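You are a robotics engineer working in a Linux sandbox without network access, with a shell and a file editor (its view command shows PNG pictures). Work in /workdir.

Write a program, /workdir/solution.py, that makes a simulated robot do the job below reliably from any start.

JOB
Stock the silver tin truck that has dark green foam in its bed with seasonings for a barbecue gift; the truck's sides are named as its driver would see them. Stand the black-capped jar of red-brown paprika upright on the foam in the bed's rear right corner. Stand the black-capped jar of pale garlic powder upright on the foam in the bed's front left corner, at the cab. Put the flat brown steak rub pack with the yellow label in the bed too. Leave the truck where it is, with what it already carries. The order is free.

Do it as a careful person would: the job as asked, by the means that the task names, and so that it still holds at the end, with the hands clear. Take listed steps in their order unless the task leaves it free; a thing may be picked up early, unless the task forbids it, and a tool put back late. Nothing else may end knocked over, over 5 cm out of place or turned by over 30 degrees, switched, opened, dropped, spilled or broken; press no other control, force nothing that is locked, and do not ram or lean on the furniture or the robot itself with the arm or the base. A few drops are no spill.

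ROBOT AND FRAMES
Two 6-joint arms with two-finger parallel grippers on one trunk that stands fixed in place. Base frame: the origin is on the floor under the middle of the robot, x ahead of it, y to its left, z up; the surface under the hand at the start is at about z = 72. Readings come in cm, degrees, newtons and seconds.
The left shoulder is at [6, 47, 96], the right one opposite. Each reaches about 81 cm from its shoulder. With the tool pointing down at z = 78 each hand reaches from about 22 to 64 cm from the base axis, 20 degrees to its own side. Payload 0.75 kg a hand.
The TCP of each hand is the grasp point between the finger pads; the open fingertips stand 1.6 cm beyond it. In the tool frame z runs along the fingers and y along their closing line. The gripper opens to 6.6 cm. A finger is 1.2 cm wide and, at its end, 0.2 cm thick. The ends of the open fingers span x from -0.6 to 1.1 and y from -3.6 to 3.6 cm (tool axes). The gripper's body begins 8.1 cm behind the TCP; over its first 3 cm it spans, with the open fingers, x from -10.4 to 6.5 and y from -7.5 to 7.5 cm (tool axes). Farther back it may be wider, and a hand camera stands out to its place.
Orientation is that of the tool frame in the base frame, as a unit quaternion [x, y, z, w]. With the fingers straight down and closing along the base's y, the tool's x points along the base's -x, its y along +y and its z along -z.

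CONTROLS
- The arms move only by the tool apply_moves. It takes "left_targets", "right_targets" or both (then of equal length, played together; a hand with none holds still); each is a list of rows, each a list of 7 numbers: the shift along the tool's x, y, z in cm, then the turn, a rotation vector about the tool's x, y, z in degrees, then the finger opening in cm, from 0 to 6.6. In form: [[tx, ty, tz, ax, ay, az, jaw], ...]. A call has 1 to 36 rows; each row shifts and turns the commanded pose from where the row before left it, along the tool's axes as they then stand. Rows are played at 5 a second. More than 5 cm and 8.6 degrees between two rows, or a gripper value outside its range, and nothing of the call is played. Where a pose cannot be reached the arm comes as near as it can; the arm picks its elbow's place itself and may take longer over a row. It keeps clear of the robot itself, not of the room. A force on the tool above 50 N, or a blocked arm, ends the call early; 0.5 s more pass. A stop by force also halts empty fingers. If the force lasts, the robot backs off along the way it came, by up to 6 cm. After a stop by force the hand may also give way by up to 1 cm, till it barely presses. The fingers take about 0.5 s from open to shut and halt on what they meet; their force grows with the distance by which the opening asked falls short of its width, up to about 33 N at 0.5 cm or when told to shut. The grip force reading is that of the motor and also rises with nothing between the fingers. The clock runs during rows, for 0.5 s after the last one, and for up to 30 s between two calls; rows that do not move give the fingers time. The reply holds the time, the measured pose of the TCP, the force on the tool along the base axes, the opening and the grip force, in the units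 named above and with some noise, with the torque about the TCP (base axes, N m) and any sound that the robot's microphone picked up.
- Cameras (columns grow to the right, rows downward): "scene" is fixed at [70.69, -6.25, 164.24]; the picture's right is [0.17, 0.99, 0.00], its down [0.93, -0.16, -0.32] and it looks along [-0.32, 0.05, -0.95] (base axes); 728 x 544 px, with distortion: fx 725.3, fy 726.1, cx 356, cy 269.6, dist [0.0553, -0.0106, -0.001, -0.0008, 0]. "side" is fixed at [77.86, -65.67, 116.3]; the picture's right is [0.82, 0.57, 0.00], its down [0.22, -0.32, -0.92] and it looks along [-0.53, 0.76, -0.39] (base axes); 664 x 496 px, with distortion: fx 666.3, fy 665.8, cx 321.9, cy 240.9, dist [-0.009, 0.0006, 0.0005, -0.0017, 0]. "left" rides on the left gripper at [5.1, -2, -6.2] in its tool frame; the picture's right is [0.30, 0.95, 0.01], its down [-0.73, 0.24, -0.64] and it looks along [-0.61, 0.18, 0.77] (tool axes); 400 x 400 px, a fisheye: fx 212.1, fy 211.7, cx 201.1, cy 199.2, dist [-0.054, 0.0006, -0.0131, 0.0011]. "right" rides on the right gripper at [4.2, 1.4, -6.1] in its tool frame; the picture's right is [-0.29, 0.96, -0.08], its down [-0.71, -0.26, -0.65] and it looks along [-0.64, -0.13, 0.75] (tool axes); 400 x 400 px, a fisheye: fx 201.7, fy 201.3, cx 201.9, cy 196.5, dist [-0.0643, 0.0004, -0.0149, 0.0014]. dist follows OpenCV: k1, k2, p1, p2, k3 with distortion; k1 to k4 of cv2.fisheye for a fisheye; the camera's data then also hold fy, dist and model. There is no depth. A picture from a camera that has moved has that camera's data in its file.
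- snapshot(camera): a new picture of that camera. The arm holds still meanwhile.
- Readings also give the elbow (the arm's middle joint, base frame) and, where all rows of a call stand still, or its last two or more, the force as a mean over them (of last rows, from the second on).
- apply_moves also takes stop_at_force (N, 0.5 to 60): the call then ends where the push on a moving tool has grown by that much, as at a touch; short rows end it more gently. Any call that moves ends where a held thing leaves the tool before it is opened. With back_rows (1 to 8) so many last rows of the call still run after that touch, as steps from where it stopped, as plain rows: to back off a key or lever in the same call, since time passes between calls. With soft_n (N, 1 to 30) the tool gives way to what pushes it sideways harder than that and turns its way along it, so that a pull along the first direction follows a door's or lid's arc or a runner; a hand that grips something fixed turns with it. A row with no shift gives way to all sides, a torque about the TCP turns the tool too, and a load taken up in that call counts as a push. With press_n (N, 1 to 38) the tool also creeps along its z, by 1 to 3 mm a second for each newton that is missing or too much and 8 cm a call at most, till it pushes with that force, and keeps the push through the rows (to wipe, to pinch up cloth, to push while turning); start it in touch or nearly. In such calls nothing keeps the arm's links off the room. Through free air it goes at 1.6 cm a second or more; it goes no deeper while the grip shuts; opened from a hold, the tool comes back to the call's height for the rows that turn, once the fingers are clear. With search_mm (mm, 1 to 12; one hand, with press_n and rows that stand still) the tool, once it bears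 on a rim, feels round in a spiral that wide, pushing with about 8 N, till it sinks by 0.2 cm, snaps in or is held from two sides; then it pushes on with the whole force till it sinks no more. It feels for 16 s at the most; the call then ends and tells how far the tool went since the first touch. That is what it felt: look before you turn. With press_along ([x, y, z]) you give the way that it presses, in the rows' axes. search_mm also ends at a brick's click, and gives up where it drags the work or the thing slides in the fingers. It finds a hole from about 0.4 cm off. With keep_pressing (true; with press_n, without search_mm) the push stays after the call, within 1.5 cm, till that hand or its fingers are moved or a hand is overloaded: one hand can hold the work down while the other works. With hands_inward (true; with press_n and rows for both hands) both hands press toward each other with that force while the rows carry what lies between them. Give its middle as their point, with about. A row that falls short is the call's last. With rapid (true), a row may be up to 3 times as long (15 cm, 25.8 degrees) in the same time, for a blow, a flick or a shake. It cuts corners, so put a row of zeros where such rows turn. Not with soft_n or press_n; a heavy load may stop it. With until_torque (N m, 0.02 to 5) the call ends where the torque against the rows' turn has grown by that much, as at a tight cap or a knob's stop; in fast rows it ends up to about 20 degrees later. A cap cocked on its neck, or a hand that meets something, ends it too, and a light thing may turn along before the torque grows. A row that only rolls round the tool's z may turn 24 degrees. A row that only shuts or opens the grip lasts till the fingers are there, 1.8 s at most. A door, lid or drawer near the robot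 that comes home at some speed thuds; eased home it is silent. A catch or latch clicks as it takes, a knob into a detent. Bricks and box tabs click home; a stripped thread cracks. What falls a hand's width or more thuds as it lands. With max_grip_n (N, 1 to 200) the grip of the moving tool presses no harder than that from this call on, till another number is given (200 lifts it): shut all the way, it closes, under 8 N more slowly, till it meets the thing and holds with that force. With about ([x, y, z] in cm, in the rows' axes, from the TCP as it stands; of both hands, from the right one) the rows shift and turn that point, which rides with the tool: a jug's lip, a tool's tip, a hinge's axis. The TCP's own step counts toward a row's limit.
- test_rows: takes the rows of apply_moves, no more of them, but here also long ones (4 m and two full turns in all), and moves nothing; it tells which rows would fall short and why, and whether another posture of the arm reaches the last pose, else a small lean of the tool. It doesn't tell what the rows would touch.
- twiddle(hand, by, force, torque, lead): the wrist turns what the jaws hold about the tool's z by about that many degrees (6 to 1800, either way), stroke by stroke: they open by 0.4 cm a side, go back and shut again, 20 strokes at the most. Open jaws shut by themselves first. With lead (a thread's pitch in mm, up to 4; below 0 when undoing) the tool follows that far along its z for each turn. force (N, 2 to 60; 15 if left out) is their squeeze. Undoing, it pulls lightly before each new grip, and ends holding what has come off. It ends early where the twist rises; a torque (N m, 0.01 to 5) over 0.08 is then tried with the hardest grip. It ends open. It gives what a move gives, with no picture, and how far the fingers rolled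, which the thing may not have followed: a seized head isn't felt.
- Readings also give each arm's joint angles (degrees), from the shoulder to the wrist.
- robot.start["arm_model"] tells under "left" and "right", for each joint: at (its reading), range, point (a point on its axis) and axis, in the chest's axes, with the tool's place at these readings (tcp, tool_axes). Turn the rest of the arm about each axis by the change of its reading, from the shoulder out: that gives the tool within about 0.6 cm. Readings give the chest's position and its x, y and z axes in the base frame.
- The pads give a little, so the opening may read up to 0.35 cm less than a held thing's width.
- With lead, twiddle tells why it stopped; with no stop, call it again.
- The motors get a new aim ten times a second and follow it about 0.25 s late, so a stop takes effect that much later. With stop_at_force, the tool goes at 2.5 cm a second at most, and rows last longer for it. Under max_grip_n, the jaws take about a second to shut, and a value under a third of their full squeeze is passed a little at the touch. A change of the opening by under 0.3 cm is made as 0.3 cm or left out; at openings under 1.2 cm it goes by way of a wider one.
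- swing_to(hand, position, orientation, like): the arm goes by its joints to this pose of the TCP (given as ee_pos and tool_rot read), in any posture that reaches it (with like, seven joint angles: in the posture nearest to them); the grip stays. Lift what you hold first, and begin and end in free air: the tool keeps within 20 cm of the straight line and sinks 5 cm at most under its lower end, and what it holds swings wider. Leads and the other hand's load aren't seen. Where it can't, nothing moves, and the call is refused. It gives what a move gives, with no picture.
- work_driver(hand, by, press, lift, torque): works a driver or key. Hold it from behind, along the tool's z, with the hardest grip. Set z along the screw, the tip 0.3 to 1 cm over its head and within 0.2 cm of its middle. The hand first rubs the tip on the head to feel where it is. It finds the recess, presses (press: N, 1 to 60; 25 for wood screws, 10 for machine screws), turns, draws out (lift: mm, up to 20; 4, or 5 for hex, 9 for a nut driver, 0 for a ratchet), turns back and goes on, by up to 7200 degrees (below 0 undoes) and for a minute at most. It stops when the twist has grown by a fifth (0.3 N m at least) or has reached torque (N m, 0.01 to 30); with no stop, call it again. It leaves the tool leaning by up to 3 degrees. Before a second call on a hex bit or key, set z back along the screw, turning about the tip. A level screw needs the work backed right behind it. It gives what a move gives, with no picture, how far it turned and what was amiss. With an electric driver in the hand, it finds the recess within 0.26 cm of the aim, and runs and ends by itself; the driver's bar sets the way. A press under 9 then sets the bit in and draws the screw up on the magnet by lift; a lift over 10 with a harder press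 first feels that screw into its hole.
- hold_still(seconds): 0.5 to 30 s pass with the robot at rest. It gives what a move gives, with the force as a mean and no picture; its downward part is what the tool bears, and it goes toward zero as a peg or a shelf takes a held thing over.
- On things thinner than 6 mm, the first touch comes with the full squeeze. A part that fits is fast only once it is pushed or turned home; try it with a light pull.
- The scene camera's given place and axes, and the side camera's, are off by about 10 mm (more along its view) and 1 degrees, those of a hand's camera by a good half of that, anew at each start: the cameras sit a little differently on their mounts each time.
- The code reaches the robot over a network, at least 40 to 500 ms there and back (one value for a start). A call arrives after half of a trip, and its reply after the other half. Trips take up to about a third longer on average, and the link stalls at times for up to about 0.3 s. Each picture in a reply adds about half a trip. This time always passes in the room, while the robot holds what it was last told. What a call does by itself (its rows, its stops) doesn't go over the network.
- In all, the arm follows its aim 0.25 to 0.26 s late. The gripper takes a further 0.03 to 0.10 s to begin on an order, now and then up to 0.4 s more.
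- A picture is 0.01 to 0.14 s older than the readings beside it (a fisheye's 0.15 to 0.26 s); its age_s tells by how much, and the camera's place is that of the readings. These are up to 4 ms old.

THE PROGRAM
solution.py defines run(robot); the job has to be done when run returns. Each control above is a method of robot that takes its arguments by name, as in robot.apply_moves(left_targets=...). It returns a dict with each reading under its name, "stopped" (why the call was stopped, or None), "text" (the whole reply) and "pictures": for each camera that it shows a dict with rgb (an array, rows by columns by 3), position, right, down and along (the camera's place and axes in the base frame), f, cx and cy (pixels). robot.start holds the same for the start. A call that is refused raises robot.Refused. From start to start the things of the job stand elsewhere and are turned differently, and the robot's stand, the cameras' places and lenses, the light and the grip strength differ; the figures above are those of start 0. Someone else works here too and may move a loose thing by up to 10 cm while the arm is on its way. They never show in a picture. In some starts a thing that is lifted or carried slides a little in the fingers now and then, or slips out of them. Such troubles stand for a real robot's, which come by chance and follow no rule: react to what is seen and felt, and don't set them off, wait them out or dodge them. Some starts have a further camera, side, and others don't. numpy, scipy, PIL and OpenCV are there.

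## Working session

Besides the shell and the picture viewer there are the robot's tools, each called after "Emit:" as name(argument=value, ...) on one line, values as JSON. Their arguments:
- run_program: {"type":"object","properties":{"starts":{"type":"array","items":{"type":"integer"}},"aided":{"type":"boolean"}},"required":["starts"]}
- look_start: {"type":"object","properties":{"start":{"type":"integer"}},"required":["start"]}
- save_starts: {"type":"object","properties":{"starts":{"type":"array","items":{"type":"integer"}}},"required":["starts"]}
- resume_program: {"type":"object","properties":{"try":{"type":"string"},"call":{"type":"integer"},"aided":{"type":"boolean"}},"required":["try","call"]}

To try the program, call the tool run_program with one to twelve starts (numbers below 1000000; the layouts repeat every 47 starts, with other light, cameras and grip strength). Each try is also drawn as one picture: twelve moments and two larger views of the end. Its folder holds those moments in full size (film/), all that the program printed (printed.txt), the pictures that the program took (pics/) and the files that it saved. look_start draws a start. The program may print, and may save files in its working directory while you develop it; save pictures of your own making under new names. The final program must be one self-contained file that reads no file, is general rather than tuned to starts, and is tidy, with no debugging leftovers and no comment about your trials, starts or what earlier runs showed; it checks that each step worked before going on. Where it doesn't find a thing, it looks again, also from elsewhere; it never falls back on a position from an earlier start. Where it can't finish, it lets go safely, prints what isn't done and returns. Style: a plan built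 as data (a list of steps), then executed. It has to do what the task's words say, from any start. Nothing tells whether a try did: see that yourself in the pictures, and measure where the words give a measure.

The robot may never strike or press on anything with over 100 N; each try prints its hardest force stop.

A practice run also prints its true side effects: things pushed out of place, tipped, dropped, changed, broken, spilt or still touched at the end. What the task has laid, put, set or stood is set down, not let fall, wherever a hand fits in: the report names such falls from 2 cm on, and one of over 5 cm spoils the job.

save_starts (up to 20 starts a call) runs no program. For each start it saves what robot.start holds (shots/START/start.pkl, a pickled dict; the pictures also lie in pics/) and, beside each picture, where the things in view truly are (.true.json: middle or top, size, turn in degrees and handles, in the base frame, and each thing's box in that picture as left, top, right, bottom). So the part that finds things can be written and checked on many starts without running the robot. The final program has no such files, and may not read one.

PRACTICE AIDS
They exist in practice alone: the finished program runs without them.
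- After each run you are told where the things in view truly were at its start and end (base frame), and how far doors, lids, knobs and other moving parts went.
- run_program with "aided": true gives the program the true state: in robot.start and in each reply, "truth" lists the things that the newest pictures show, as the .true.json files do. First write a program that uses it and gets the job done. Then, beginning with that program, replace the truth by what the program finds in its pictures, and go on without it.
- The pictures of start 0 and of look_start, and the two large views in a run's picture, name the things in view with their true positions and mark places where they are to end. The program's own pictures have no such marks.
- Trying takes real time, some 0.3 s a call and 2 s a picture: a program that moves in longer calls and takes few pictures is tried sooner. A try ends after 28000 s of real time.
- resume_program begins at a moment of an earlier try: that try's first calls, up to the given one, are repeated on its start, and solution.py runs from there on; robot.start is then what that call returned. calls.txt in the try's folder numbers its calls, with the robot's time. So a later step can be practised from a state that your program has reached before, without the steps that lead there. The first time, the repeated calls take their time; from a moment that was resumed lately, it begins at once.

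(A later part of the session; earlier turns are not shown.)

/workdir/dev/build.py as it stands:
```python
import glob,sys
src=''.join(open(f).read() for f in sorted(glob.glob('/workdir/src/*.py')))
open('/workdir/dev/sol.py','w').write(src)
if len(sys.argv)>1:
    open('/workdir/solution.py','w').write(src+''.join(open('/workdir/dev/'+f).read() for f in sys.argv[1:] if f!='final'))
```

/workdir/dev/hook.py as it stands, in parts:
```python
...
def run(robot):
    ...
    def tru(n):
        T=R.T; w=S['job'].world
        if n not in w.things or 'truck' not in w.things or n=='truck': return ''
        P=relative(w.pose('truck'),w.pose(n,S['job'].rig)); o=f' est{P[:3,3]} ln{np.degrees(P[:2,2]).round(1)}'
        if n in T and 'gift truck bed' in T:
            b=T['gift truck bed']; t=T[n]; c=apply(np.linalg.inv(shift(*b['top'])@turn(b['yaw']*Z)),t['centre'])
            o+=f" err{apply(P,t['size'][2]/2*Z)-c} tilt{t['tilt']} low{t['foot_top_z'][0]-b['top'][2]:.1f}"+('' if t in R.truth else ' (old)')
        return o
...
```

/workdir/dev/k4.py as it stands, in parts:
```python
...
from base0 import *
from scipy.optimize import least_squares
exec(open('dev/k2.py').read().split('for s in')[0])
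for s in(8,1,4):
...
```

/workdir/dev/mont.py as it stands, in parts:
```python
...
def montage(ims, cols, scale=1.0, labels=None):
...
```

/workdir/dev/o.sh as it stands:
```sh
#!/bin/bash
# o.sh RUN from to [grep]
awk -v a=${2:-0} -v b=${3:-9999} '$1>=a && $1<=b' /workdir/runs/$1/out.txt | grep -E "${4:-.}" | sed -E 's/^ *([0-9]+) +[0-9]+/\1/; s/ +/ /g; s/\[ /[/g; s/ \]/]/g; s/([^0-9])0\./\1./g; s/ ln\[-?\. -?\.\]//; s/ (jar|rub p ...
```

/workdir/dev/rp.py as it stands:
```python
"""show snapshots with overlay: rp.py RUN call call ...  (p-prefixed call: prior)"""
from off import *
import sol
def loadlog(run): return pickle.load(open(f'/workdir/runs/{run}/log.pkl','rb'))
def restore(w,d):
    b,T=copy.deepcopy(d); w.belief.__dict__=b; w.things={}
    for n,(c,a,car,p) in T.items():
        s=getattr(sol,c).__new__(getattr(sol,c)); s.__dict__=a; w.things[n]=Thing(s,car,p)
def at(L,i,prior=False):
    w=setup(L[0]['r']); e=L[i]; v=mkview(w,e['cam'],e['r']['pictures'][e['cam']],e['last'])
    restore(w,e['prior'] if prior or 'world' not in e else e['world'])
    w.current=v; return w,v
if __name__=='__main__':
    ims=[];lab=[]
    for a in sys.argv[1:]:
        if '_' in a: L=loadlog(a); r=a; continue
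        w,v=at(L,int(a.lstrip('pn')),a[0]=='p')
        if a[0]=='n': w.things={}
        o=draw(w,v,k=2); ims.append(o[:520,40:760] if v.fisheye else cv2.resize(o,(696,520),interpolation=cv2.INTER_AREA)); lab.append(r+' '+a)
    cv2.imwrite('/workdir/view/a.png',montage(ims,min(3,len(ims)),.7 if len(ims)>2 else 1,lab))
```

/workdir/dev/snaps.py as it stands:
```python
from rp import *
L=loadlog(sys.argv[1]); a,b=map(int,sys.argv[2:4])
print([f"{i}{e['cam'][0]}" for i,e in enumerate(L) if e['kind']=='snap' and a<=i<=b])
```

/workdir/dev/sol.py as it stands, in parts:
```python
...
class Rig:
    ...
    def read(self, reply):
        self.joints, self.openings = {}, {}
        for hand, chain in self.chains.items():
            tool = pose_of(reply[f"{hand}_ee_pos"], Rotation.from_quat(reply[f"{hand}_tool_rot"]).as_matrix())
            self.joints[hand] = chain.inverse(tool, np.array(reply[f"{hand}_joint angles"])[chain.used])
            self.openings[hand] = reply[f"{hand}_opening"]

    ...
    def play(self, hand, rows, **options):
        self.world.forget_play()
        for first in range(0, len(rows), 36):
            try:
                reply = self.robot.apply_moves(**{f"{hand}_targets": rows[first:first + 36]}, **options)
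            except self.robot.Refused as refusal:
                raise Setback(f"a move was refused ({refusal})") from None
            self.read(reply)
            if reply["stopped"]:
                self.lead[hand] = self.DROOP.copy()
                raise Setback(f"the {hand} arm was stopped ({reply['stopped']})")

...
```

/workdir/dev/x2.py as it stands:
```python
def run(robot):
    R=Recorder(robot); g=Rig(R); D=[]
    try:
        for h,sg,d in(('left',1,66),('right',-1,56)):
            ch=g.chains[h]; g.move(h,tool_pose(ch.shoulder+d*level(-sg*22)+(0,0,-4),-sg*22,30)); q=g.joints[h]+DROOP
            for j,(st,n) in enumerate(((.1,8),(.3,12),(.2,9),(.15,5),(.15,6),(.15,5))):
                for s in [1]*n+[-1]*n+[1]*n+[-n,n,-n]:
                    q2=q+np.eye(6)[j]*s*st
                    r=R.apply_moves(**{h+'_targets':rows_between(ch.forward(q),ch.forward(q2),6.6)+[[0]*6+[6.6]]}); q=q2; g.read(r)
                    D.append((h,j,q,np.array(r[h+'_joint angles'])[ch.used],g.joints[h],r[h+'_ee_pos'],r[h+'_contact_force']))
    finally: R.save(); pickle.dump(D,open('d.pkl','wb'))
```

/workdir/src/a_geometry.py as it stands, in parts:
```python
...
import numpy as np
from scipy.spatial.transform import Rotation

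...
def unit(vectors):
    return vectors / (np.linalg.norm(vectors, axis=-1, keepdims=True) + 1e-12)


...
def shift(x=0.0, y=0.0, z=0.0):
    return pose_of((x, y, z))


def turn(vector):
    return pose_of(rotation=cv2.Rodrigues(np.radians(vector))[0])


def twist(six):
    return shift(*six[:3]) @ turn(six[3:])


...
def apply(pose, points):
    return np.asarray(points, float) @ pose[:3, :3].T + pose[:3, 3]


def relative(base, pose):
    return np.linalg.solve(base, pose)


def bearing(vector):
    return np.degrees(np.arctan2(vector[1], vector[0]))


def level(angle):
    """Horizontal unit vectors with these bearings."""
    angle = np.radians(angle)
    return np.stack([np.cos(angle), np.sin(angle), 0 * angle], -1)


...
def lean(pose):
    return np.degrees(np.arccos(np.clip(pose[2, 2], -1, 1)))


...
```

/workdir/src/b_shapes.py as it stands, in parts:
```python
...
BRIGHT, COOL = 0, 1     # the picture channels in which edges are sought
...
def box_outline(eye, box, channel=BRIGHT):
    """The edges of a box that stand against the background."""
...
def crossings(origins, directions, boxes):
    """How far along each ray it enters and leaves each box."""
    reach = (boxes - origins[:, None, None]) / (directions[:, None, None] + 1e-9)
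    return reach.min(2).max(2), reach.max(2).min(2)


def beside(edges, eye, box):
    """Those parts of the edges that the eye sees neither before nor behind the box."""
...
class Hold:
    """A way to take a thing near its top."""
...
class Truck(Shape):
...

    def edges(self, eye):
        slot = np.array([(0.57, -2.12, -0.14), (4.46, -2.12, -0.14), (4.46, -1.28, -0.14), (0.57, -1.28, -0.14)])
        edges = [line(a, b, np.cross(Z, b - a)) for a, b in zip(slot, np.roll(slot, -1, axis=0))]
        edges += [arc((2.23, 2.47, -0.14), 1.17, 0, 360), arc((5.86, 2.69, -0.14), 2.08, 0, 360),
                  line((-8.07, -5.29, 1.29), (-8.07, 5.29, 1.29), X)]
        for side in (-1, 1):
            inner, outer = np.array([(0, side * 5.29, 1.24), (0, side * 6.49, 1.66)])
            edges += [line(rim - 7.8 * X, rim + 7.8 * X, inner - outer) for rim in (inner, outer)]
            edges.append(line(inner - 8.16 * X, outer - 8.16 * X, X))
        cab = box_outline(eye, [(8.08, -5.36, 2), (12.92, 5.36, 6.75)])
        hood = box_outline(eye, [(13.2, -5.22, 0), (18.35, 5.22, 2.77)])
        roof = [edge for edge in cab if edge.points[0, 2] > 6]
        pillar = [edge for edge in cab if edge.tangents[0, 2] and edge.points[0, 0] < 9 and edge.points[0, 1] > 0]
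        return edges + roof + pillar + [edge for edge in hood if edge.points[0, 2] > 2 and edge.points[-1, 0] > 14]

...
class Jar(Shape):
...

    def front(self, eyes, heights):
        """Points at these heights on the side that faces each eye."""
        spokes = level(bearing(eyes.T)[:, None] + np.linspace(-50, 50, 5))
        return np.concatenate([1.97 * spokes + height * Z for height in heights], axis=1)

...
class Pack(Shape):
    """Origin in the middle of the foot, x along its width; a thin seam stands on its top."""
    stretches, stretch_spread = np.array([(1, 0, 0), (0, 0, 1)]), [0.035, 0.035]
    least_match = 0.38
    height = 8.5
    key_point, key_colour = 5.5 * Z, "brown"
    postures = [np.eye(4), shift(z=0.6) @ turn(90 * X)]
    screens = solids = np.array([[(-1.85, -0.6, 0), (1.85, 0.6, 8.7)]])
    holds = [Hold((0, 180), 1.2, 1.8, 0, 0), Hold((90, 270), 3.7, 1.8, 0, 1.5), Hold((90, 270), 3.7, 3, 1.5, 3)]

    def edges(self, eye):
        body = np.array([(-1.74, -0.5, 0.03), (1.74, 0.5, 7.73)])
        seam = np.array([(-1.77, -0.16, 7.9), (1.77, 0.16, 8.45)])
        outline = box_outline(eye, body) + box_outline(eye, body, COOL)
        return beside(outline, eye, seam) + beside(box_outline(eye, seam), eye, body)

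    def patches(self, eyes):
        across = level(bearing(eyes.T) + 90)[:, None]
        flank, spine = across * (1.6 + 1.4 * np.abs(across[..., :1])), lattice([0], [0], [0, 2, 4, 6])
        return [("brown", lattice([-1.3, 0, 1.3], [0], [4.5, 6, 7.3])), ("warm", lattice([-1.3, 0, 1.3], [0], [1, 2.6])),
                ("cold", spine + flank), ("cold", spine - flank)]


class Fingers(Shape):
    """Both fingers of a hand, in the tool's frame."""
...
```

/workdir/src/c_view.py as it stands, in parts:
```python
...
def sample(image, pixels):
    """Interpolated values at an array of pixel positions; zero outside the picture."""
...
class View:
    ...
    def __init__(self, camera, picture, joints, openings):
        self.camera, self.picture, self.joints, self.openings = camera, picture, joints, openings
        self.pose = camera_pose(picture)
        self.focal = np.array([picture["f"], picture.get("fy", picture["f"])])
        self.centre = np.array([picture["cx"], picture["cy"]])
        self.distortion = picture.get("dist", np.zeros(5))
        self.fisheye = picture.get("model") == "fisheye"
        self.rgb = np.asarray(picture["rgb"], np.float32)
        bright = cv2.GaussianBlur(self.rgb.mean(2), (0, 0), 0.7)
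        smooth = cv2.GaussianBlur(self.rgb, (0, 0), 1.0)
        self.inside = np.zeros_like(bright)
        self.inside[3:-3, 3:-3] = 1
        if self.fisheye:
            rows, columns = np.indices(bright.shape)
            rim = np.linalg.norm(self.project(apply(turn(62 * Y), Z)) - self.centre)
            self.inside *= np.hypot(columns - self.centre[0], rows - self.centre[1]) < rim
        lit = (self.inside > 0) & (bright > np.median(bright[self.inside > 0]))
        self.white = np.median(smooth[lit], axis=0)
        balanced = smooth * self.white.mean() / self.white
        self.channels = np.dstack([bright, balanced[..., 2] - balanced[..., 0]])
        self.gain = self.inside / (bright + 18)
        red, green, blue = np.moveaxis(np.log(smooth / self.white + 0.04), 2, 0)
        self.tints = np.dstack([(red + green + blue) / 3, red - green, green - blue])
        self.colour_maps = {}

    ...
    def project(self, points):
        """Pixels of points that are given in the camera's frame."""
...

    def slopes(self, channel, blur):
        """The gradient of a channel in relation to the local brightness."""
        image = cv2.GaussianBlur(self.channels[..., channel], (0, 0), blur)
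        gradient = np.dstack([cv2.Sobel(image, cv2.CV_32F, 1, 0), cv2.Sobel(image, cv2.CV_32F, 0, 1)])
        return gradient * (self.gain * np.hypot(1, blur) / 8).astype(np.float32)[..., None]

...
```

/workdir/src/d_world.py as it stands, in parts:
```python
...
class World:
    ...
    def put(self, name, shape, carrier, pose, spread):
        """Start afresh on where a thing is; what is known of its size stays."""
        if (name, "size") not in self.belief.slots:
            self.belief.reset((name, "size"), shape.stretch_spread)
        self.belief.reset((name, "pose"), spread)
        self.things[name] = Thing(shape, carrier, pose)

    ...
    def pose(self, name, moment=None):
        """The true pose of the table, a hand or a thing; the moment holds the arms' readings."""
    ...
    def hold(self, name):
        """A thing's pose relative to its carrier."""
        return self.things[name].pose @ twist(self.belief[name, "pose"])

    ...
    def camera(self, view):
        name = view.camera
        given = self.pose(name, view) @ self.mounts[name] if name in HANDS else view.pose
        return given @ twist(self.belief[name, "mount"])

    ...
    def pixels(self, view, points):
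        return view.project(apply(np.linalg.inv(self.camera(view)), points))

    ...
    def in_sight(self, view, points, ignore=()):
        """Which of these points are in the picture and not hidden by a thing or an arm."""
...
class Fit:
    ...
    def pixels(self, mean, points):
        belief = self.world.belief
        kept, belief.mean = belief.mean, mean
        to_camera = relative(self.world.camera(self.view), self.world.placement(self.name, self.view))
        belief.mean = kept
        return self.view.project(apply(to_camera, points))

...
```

View /workdir/view/a.png

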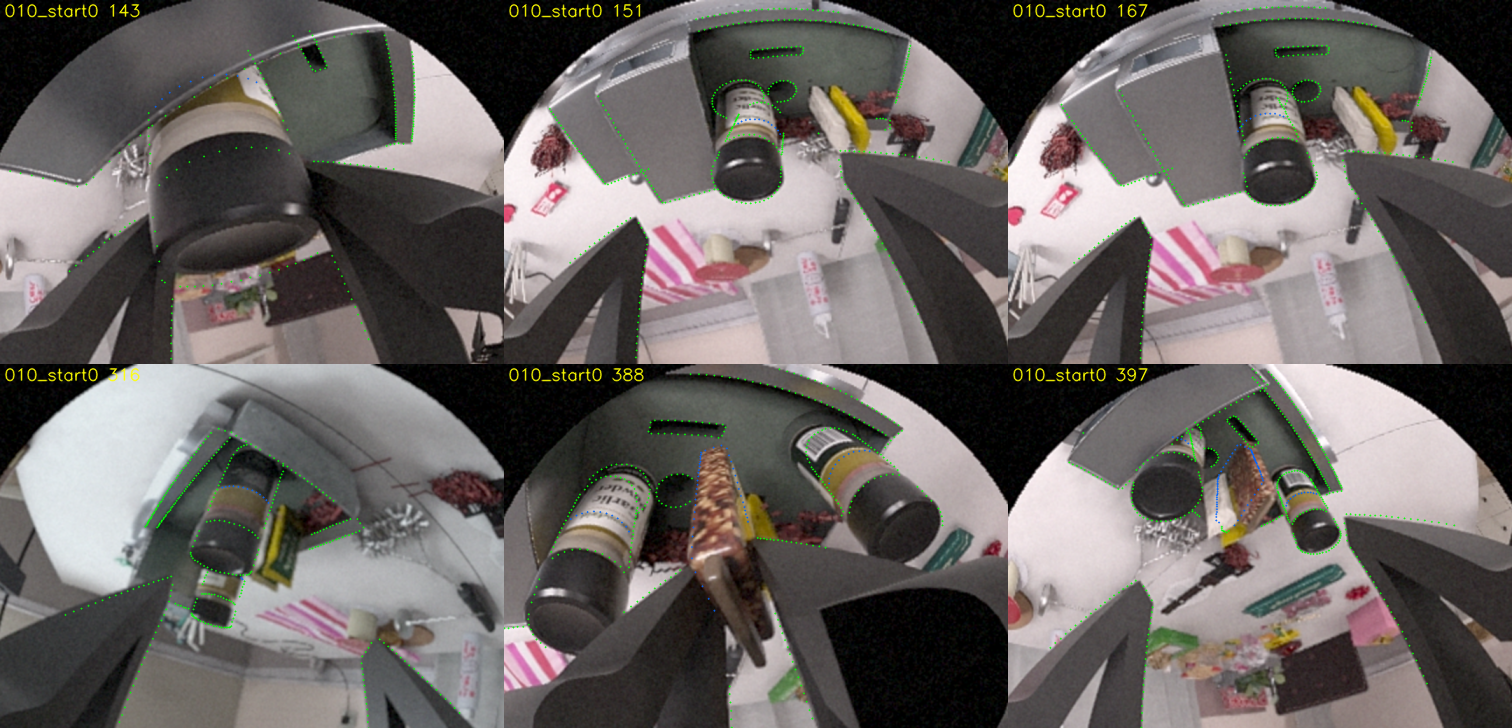

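```bash
cd /workdir; W=260 dev/o.sh 010_start0 360 388; W=260 dev/o.sh 010_start0 124 143; cd dev; cat > jl.py <<'E'
from rp import *
L=loadlog(sys.argv[1]); a,b=map(int,sys.argv[2:4])
for i in range(a,b+1):
    e=L[i]
    if e['kind']=='go':
        h=[k for k in e['k'] if 'targets' in k][0][:-8]; r=e['r']; rows=np.array(e['k'][h+'_targets'])
        print(i,h[0],len(rows),np.delete(r[h+'_joint angles'],2),r[h+'_ee_pos'],r[h+'_contact_force'],r[h+'_opening'],r['stopped'] or '', r['text'][:110].replace('\n',' ') if 'short' in r['text'] or 'reach' in r['text'] else '')
E
python3 jl.py 010_start0 365 388
```

```text
360 trk ste .20 .48/3.63/.38|.60/.88/.38 est[8.55 -28.1 -4.52] err[.08 -.12 .03] tilt0 low-4.6
361 settle [-.5 .3 .4]
363 trk ste .22 .79/1.47/.27|.75/1.30/.25 est[8.59 -28.07 -4.48] ln[-.2 -.2] err[.11 -.11 .07] tilt0 low-4.6
365 trk ste .24 .84/1.30/.29|.81/.92/.07 est[8.66 -28.15 -2.5] ln[-.5 -.5] err[.06 -.22 .45] tilt1 low-3.0
365 > put_down right truck est[8.66 -28.15 -2.5] ln[-.5 -.5] err[.06 -.22 .45] tilt1 low-3.0
369 trk ste .00 .34/.70/.41|.35/1.68/.41 est[2.57 -2.29 3.97] ln[-.1 .2] err[.28 -.14 .52] tilt0 low3.5
369 trk tru .79 .79/1.6|.80/1.0|.80/.9 
376 settle [-.4 2.2 3.3] [2.1 1.5 3.6] [2.3 .4 2.2] [-1.3 -.8 -2.2] [1.2 3.8 3.] [1.1 2.6 1.4] [-.2 -.9 1.]
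377 trk ste .16 .39/1.13/.34|.51/1.43/.36 est[2.35 -2.14 .6] ln[2.4 -7.1] err[.37 -.63 .21] tilt1 low.3
377 trk tru .80 .80/1.3|.82/.9|.83/1.0 
386 settle [1.9 3.3 4.3] [-1.1 -2.1 -2.1] [2.4 1.3 4.6] [-7.6 -4.3 -12.1] [3.3 3.9 4.7] [-7.8 -7.9 -17.8] [9.3 5.3 7.7] [-7.1 -3.5 -16.3] [3. 2.1 3.6]
388 trk ste .15 .23/1.16/.31|.44/1.49/.40 est[.77 -.47 3.55] ln[7.2 -5.6] err[.36 -.5 .65] tilt9 low2.6
388 trk tru .83 .83/1.3|.85/.9|.85/.9 
388 > let_go right est[.75 -.42 3.59] ln[7.3 -5.6] err[.35 -.46 .68] tilt9 low2.6
124 trk gar .00 .39/.46/.41|.33/2.80/.41 est[.69 -26.71 -2.5] ln[.8 -.4] err[.38 .11 .45] tilt2 low-3.0
124 > put_down right truck est[.69 -26.71 -2.5] ln[.8 -.4] err[.38 .11 .45] tilt2 low-3.0
128 trk gar .00 .27/.31/.26|.43/3.12/.26 est[3.48 -1.39 3.46] ln[-.1 -.1] err[.09 -.11 .41] tilt1 low3.0
128 trk tru .91 .91/1.7|.92/.4|.92/.3 
129 settle [-.1 -.9 .]
130 trk gar .00 .27/.38/.27|.41/2.84/.27 est[3.64 -1.4 .78] ln[.1 -.2] err[.07 -.14 .43] tilt2 low.3
130 trk tru .84 .84/.9|.83/.3|.83/.2 
131 settle [-.1 -.4 .9]
132 trk gar .00 .26/.42/.29|.44/2.19/.29 est[5.58 .01 .43] ln[-.2 -.1] err[.33 -.03 .38] tilt1 low.0
132 trk tru .85 .85/.4|.94/.6|.94/.3 
133 settle [-2.1 1.1 .6]
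134 trk gar .00 .20/.24/.24|.54/2.44/.13 est[5.74 1.65 .41] ln[-.2 -.5] err[.29 -.06 .36] tilt1 low-.1
134 trk tru .82 .82/1.9|.88/.7|.89/.5 
138 settle [.9 3.3 1.9] [-.4 -2. .6] [.3 -1.2 .6] [.2 .8 1.3]
139 trk gar .00 .24/.13/.21|.40/1.71/.21 est[5.82 2.59 .3] ln[-.4 .1] err[.28 -.1 .45] tilt1 low-.2
139 trk tru .89 .89/1.1|.86/.4|.87/.4 
141 settle [1.5 1.3 3.7] [-.2 -1.1 .2]
143 trk gar .00 .15/.19/.25|.40/2.13/.25 est[5.11 2.72 .35] ln[1.1 -.3] err[-. -.06 .4] tilt3 low-.2
143 trk tru .91 .91/.5|.88/1.1|.88/1.0 
143 > let_go right est[5.12 2.68 .35] ln[1.1 -.3] err[. -.1 .4] tilt3 low-.2
366 r 8 [ 70.   23.1  91.8 -25.9  69.4 103. ] [28.67, -8.72, 90.43] [-0.5, 0.2, -8.1] 1.09  
367 r 20 [41.4 51.2 41.3 -4.5 65.1 14.5] [55.45, -5.24, 90.46] [-22.2, -20.6, -3.3] 1.09  
368 r 4 [41.4 51.6 46.3 -4.8 59.7 15.2] [55.38, -5.39, 87.42] [1.8, 3.1, 4.7] 1.09  
370 r 9 [41.4 53.3 49.7 -5.7 54.6 16.2] [55.47, -5.58, 84.05] [5.1, 3.5, 4.4] 1.09  
371 r 3 [41.6 53.3 49.7 -5.7 54.9 16.5] [55.24, -5.48, 84.02] [6.6, 4.8, -7.5] 1.09  
372 r 3 [41.6 53.2 49.6 -5.6 55.  16.6] [55.24, -5.4, 84.16] [3.0, 2.7, -7.5] 1.09  
373 r 3 [41.4 52.9 49.4 -5.4 54.5 16.3] [55.54, -5.36, 84.61] [13.3, 12.0, -6.0] 1.09  
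374 r 3 [41.4 52.9 50.2 -5.8 54.6 16.3] [55.33, -5.71, 84.08] [1.6, 2.0, 3.9] 1.09  
375 r 3 [41.5 52.9 50.  -5.8 54.7 16.5] [55.33, -5.61, 84.24] [3.9, 3.0, -6.4] 1.09  
376 r 3 [41.5 53.  50.  -5.6 53.9 16.4] [55.42, -5.33, 84.28] [-16.6, -15.0, 1.6] 1.09  
378 r 7 [40.1 64.  26.9 -1.6 73.2 15.7] [56.11, -5.53, 84.11] [-24.2, -20.4, -0.1] 1.09  
379 r 3 [40.2 64.  25.9 -1.3 72.9 15.8] [56.33, -5.11, 84.77] [-1.3, -2.8, -7.2] 1.09  
380 r 3 [40.1 65.2 24.6 -1.2 74.5 15.9] [56.11, -5.35, 84.08] [-10.4, -8.1, 4.5] 1.09  
381 r 3 [39.9 65.4 21.4 -1.2 74.9 15.7] [56.88, -4.98, 85.78] [4.1, 5.1, -2.6] 1.09  
382 r 3 [39.9 66.8 21.3 -1.1 77.1 15.7] [56.11, -5.54, 84.06] [4.5, 2.9, 7.4] 1.09  
383 r 3 [40.1 67.1 17.  -1.1 77.2 15.8] [56.89, -4.66, 86.36] [-6.4, -6.3, -3.2] 1.09  
384 r 3 [40.1 66.2 22.9 -0.9 77.2 15.7] [55.61, -5.62, 83.74] [13.6, 13.4, 14.6] 1.12  
385 r 4 [39.9 65.2 21.1 -1.2 75.6 15.9] [56.84, -5.05, 86.2] [-5.7, -3.6, -6.8] 1.09  
386 r 3 [40.  64.9 24.9 -1.1 74.5 15.7] [56.07, -5.44, 84.18] [-17.6, -15.6, -1.0] 1.09  
387 r 7 [40.1 62.2 26.9 -1.2 69.6 16. ] [57.18, -4.46, 86.6] [15.8, 12.1, -1.4] 1.09  
```

```bash
cd /workdir/dev; cat > df.py <<'E'
"""red/cyan blend of two snapshots: df.py RUN a:b ..."""
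from rp import *
ims=[];lab=[]
for a in sys.argv[1:]:
    if '_' in a: L=loadlog(a); r=a; continue
    g=[]
    for i in map(int,a.split(':')):
        e=L[i]; x=e['r']['pictures'][e['cam']]['rgb'].mean(2); g.append(255*(x/255)**.5)
    o=np.dstack([g[1],g[1],g[0]]).astype(np.uint8)[10:270,90:310]; ims.append(cv2.resize(o,None,fx=1.7,fy=1.7,interpolation=cv2.INTER_CUBIC)); lab.append(r+' '+a)
cv2.imwrite('/workdir/view/a.png',montage(ims,min(4,len(ims)),1,lab))
E
python3 df.py 010_start0 122:124 124:128 363:365 365:369 010_start3 84:86 86:90 235:239 239:243
```

```text
(no output)
```

View /workdir/view/a.png

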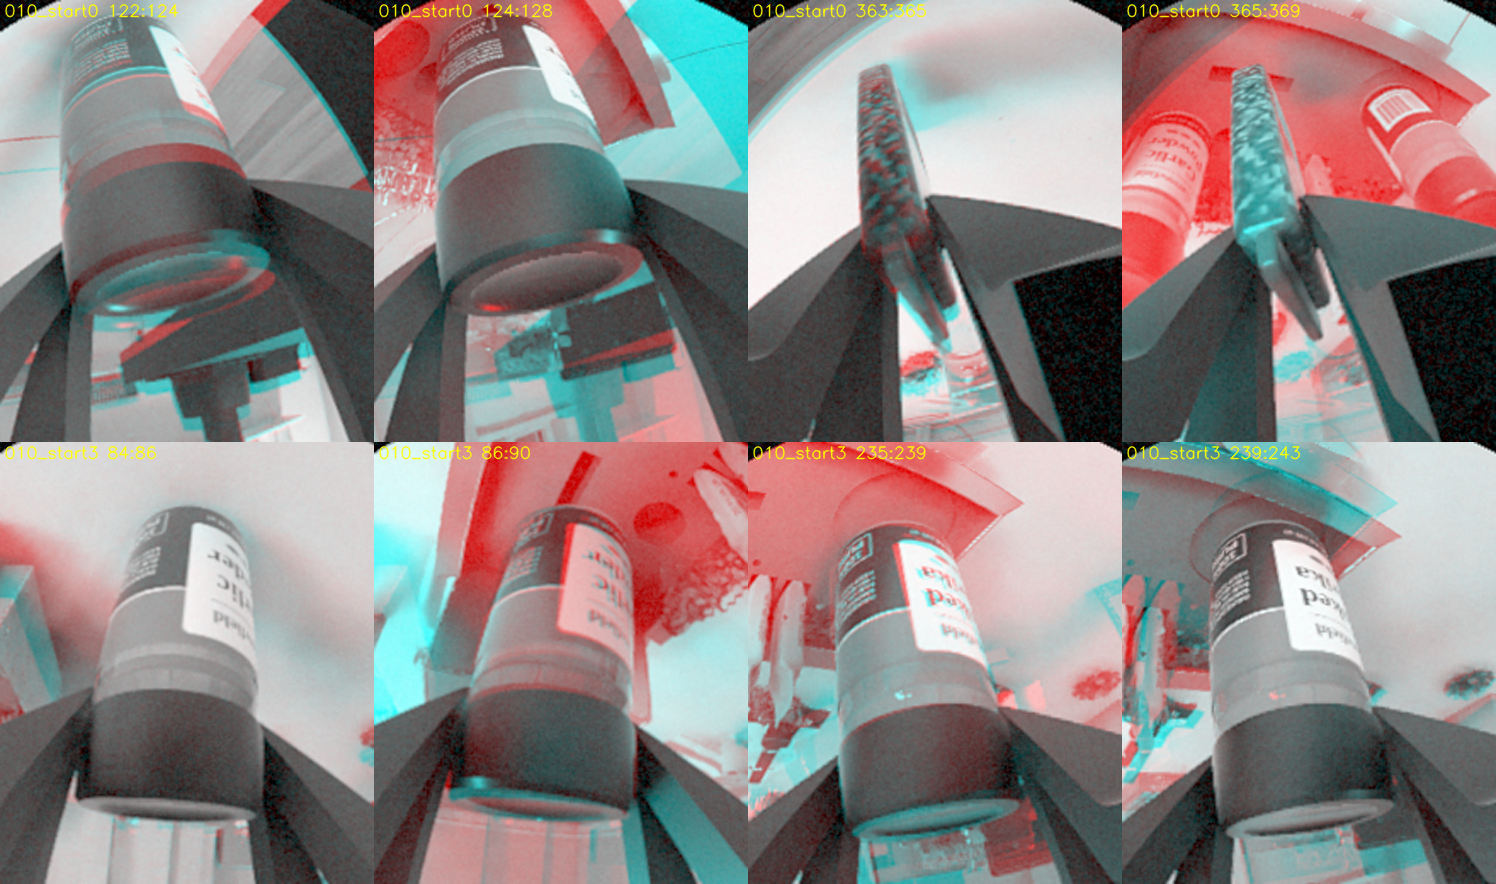

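```bash
cd /workdir; cat > dev/ed.py <<'E'
def sub(f,a,b,n=1):
    f='/workdir/'+f; s=open(f).read(); assert s.count(a)>=1,(f,a); open(f,'w').write(s.replace(a,b) if n==0 else s.replace(a,b,n))
def between(f,a,b,new):
    """replace from the start of a up to (not including) b; b None = to the end"""
    f='/workdir/'+f; s=open(f).read(); i=s.index(a); j=len(s) if b is None else s.index(b,i+len(a)); open(f,'w').write(s[:i]+new+s[j:])
def add(f,new): open('/workdir/'+f,'a').write(new)
E
cd dev; python3 - <<'E'
from ed import *
sub('src/b_shapes.py','''    def front(self, eyes, heights):''','''    def skin(self, eye, across, up):
        return 1.97 * level(bearing(eye) + 52 * across) + np.multiply.outer(4.2 + 3.9 * up, Z)

    def front(self, eyes, heights):''')
sub('src/b_shapes.py','''    def edges(self, eye):
        body = np.array([(-1.74, -0.5, 0.03), (1.74, 0.5, 7.73)])
        seam = np.array([(-1.77, -0.16, 7.9), (1.77, 0.16, 8.45)])
        outline = box_outline(eye, body) + box_outline(eye, body, COOL)
        return beside(outline, eye, seam) + beside(box_outline(eye, seam), eye, body)
''','''    body = np.array([(-1.74, -0.5, 0.03), (1.74, 0.5, 7.73)])
    seam = np.array([(-1.77, -0.16, 7.9), (1.77, 0.16, 8.45)])

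    def edges(self, eye):
        outline = box_outline(eye, self.body) + box_outline(eye, self.body, COOL)
        return beside(outline, eye, self.seam) + beside(box_outline(eye, self.seam), eye, self.body)

    def skin(self, eye, across, up):
        diagonal = np.array([-1.45, 0.4, 0]) * np.sign(eye)
        inner = np.outer(across, diagonal) + np.outer(3.9 + 3.6 * up, Z)
        outward = (eye - inner) * (1, 1, 0)
        return inner + outward * crossings(inner, outward, self.body[None])[1]
''')
sub('src/b_shapes.py','''Hold((90, 270), 3.7, 3, 1.5, 3)]

''','''Hold((90, 270), 3.7, 3, 1.5, 3)]
''')
sub('src/a_geometry.py','from scipy.spatial','from scipy.optimize import least_squares\nfrom scipy.spatial')
add('src/d_world.py','''

class Pattern:
    """The print on a thing as one hand's camera saw it: the contrasts between pairs of points on its skin."""
    SLIP = np.array([0.3, 0.1, 0.5, 1.5, 4.0, 2.0])     # how far things move in the fingers, along the tool's axes

    def __init__(self, world, view, name):
        self.world, self.name = world, name
        placement = world.placement(name, view)
        eye = relative(placement, world.camera(view))[:3, 3]
        spans = world.random.normal(size=(3000, 2)) * world.random.choice([0.015, 0.035, 0.08], (3000, 1)) * (2.5, 1)
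        spots = np.clip(world.random.uniform(-1, 1, (3000, 2)) + [spans, -spans], -1, 1)
        self.pairs = np.array([world.things[name].shape.skin(eye, *ends.T) for ends in spots])
        self.pairs = self.pairs[:, self.shown(view)]
        self.contrasts = view.contrasts(world.pixels(view, apply(placement, self.pairs)))

    def shown(self, view):
        points = apply(self.world.placement(self.name, view), self.pairs)
        return np.all([self.world.in_sight(view, ends, [self.name]) for ends in points], axis=0)

    def follow(self, view):
        """Move the thing to where this picture of the same camera shows its print. Gives the correlation, or 0."""
        world, thing, shown = self.world, self.world.things[self.name], self.shown(view)
        if shown.sum() < 400:
            return 0.0
        tool = world.pose(view.camera, view)
        to_camera = relative(world.camera(view), tool)
        pairs, wanted = apply(relative(tool, world.placement(self.name, view)), self.pairs[:, shown]), self.contrasts[shown]

        def residuals(amounts, count=None):
            seen = view.contrasts(view.project(apply(to_camera @ twist(amounts * self.SLIP), pairs[:, :count])))
            return np.r_[unit(seen) - unit(wanted[:count]), 0.04 * amounts]

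        downward = np.r_[-tool[2, :3], 0, 0, 0] / self.SLIP
        guesses = world.random.normal(size=(1500, 6)) * world.random.uniform(0, 1.3, (1500, 1))
        guesses[::2] += world.random.uniform(0, 1.8, (750, 1)) * downward
        starts = sorted(guesses, key=lambda guess: np.linalg.norm(residuals(guess, 400)))[:8]
        rough = min((least_squares(residuals, start, args=[800], diff_step=1e-2, max_nfev=15) for start in starts),
                    key=lambda fit: fit.cost)
        fit = least_squares(residuals, rough.x, diff_step=1e-2, max_nfev=25)
        self.note = 1 - fit.cost, fit.x * self.SLIP
        if 1 - fit.cost < 0.45:
            return 0.0
        moved = tool @ twist(fit.x * self.SLIP) @ relative(tool, world.pose(self.name, view))
        world.put(self.name, thing.shape, thing.carrier, relative(world.pose(thing.carrier, view), moved), np.zeros(6))
        return 1 - fit.cost
''')
sub('src/c_view.py','''    def slopes(self''','''    def contrasts(self, pixels):
        """How much brighter the first pixel of each pair is than the second, from -1 to 1."""
        first, second = sample(self.shades, pixels)
        return np.tanh((first - second) / 0.3)

    def slopes(self''')
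sub('src/c_view.py','''        self.gain = ''','''        self.shades = np.log(bright + 18)
        self.gain = ''')
E
python3 build.py; cat > p1.py <<'E'
from rp import *
def err(w,v,n,T):
    b=T['gift truck bed']; t=T[n]; c=apply(np.linalg.inv(shift(*b['top'])@turn(b['yaw']*Z)),t['centre'])
    P=relative(w.pose('truck'),w.pose(n,v)); return f"err{apply(P,t['size'][2]/2*Z)-c} ln{lean(P):.1f}/{t['tilt']}"
for run in sys.argv[1:]:
  L=loadlog(run); T={}; prev=None; pat=None
  for i,e in enumerate(L):
    for t in e['r'].get('truth',[]): T[t['name']]=t
    if e['kind']!='snap' or e['cam']=='scene': continue
    held=[n for n,t in e['prior'][1].items() if t[2]==e['cam'] and isinstance(n,str)]
    if held:
        n=held[0]
        if pat is None:
            w0,v0=at(L,prev); pat=Pattern(w0,v0,n); size=w0.belief[n,'size']; hold=e['prior'][1][n][3]; print(run,n,pat.pairs.shape[1]); k=0
        w,v=at(L,i); old=err(w,v,n,T); pat.world=w; w.belief.mean[w.belief.slots[n,'size']]=size
        w.put(n,w.things[n].shape,e['cam'],hold,np.zeros(6)); t0=time.time(); pat.note=(0,0); r=pat.follow(v); hold=w.hold(n); k+=1
        if k in(1,2,3) or r<.7 or k==8: print(i,f'{pat.note[0]:.2f}',pat.note[1],err(w,v,n,T),f'{time.time()-t0:.1f}s')
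    else: pat=None
    prev=i
E
OMP_NUM_THREADS=1 python3 p1.py 010_start3 010_start0 | sed -E 's/ +/ /g; s/\[ /[/g; s/([^0-9])0\./\1./g'
```

```text
010_start3 garlic jar 3000
84 .93 [-.13 .01 . .11 -.28 -.2 ] err[.06 -.01 .09] ln.1/1 .4s
86 .92 [. . -.02 -.01 .03 . ] err[.05 -.02 .05] ln.5/2 .3s
90 .86 [-.03 .13 .35 -1.38 1.08 -.13] err[.09 .13 -.01] ln2.5/3 .4s
010_start3 garlic jar 3000
179 .97 [.07 .11 -.02 -.14 -.12 .17] err[-.07 -.02 .13] ln.3/1 .4s
181 .96 [. -. . . -.03 -.01] err[-.01 .05 .11] ln.4/0 .3s
185 .87 [-. . . -.03 -.04 .01] err[.11 .02 -.01] ln1.7/1 .4s
188 .64 [. .01 .01 -.07 -.48 -.09] err[-.05 . .04] ln.6/0 .3s
191 .55 [.04 .03 -.26 .6 -1.75 1.81] err[-.01 -.12 .17] ln2.6/1 .3s
193 .53 [-.03 .01 .03 -.06 -.16 .12] err[-.08 -.14 .13] ln1.7/2 .3s
203 .55 [.01 -.01 -.01 .28 .34 .69] err[.22 -.14 .23] ln1.6/1 .3s
209 .45 [-.19 .1 .37 -.38 -.56 9.43] err[-.67 -.59 -.03] ln5.9/1 .3s
010_start3 paprika jar 3000
233 .95 [.01 .18 .02 -.45 -.42 -1.33] err[-.36 -.36 -. ] ln.8/1 .4s
235 .95 [-. -.01 -.06 .11 .1 .24] err[-.26 -.36 -.03] ln.2/1 .4s
239 .87 [.04 .01 .04 -1.59 .15 .73] err[.14 -.09 .09] ln2.1/2 .4s
010_start3 steak rub pack 3000
278 .93 [-.19 .16 -.09 -.45 -.5 -1.08] err[-.15 -.52 .07] ln.1/0 .4s
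280 .84 [-. -. -. .04 .07 . ] err[-.09 -.43 .04] ln.7/1 .3s
010_start0 garlic jar 3000
82 .97 [.03 -.04 .12 -.47 .23 -.23] err[.21 -.16 -.02] ln.2/0 .3s
84 .97 [-. . -. -.02 -.02 .02] err[.23 -.19 .04] ln.7/1 .3s
88 .86 [.03 -.03 -.08 -.04 -.34 -.01] err[.2 . .09] ln.2/0 .3s
010_start0 garlic jar 3000
122 .96 [-.06 . .02 .13 -.12 .01] err[.31 .04 .02] ln.3/0 .3s
124 .94 [.25 .01 .41 -.18 -.95 -.52] err[.28 .06 -.01] ln1.3/2 .3s
128 .74 [-. -. .01 .05 .06 . ] err[.08 -.01 -.06] ln.6/1 .3s
130 .68 [.01 . .01 .02 -.17 .01] err[. -.06 -.07] ln1.0/2 .3s
132 .46 [-.03 .04 -.16 -1.4 -2.81 -.13] err[.1 -.06 .03] ln3.6/1 .3s
134 .46 [-.07 .05 .19 .61 -2.27 2. ] err[-.41 -.14 -.06] ln6.2/1 .3s
139 .47 [-.08 -.03 .5 .1 2.75 1.09] err[-.56 -.09 -.33] ln3.7/1 .3s
143 .39 [.03 .04 -. .54 -3.3 .64] err[-.79 -.07 -.37] ln5.0/3 .3s
010_start0 paprika jar 3000
179 .96 [-.01 .09 -.03 1.13 -.11 .05] err[.31 .26 .03] ln.8/1 .4s
181 .94 [-. .04 .08 -.15 .32 -.64] err[.25 .19 .02] ln.3/0 .3s
185 .83 [.01 -. . . .15 .01] err[.27 -.13 -.07] ln1.2/1 .3s
010_start0 paprika jar 3000
291 .93 [-.25 -.11 .2 -.86 1.39 -.59] err[.21 -.01 -.12] ln1.6/1 .3s
293 .90 [-. . -. -.02 -.02 .01] err[.27 -.03 -.12] ln2.2/1 .3s
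297 .72 [.03 -. -.07 .05 -.29 -.19] err[-.01 -.14 -.01] ln2.5/1 .3s
299 .66 [-. -. -. -.05 -.04 -.01] err[. -.12 .04] ln2.3/1 .3s
307 .69 [-. -. -. -.04 -.04 -.01] err[-.04 -.07 .01] ln1.9/1 .3s
010_start0 steak rub pack 3000
363 .94 [.05 .01 -.08 1. -.67 1.46] err[-.02 -.11 .13] ln.8/0 .3s
365 .90 [.16 -.04 .32 -.1 -.81 .57] err[-.03 -.17 .14] ln1.4/1 .3s
369 .83 [. -.02 -. .11 .14 .34] err[.28 -.15 .23] ln.5/0 .3s
```

```bash
cd /workdir/dev; python3 snaps.py 010_start1 0 172; python3 - <<'E'
from rp import *
for run in('010_start1','010_start3','010_start0'):
  L=loadlog(run); last=None; T={}
  for i,e in enumerate(L):
    for t in e['r'].get('truth',[]):
        T[t['name']]=t
    for t in e['r'].get('truth',[]):
        if 'tuft' in t['name'] and 'gift truck bed' in T:
            b=T['gift truck bed']; c=apply(np.linalg.inv(shift(*b['top'])@turn(b['yaw']*Z)),t['centre'])
            if -2<c[0]<8 and abs(c[1])<7.5 and (last is None or np.linalg.norm(c-last)>.3): last=c; print(run,i,c,{k:t[k] for k in t if k in('size','yaw','tilt','foot_top_z')})
E
```

```text
['4s', '5l', '6r', '9l', '12l', '14l', '17l', '20l', '25r', '28r', '30r', '32r', '34r', '39l', '44r', '49l', '54r', '57r', '60r', '63r', '68l', '71l', '76l', '78l', '81l', '84l', '86l', '90l', '92l', '97l', '103l', '106l', '112r', '114r', '116r', '121r', '123r', '127r', '129r', '132r', '134r', '138r', '143r', '149r', '151r', '154r', '157s', '158l', '159r', '162r', '164r', '167r', '169r', '172r']
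010_start1 0 [2.67 3.3  0.6 ] {}
010_start1 135 [2.38 3.87 0.6 ] {}
010_start1 228 [2.1  3.73 0.6 ] {}
010_start3 0 [2.99 5.4  2.1 ] {}
010_start0 0 [2.96 5.4  2.1 ] {}
```

```bash
cd /workdir/dev; python3 rp.py 010_start1 n30 127 132 138 143 n154
```

```text
(no output)
```

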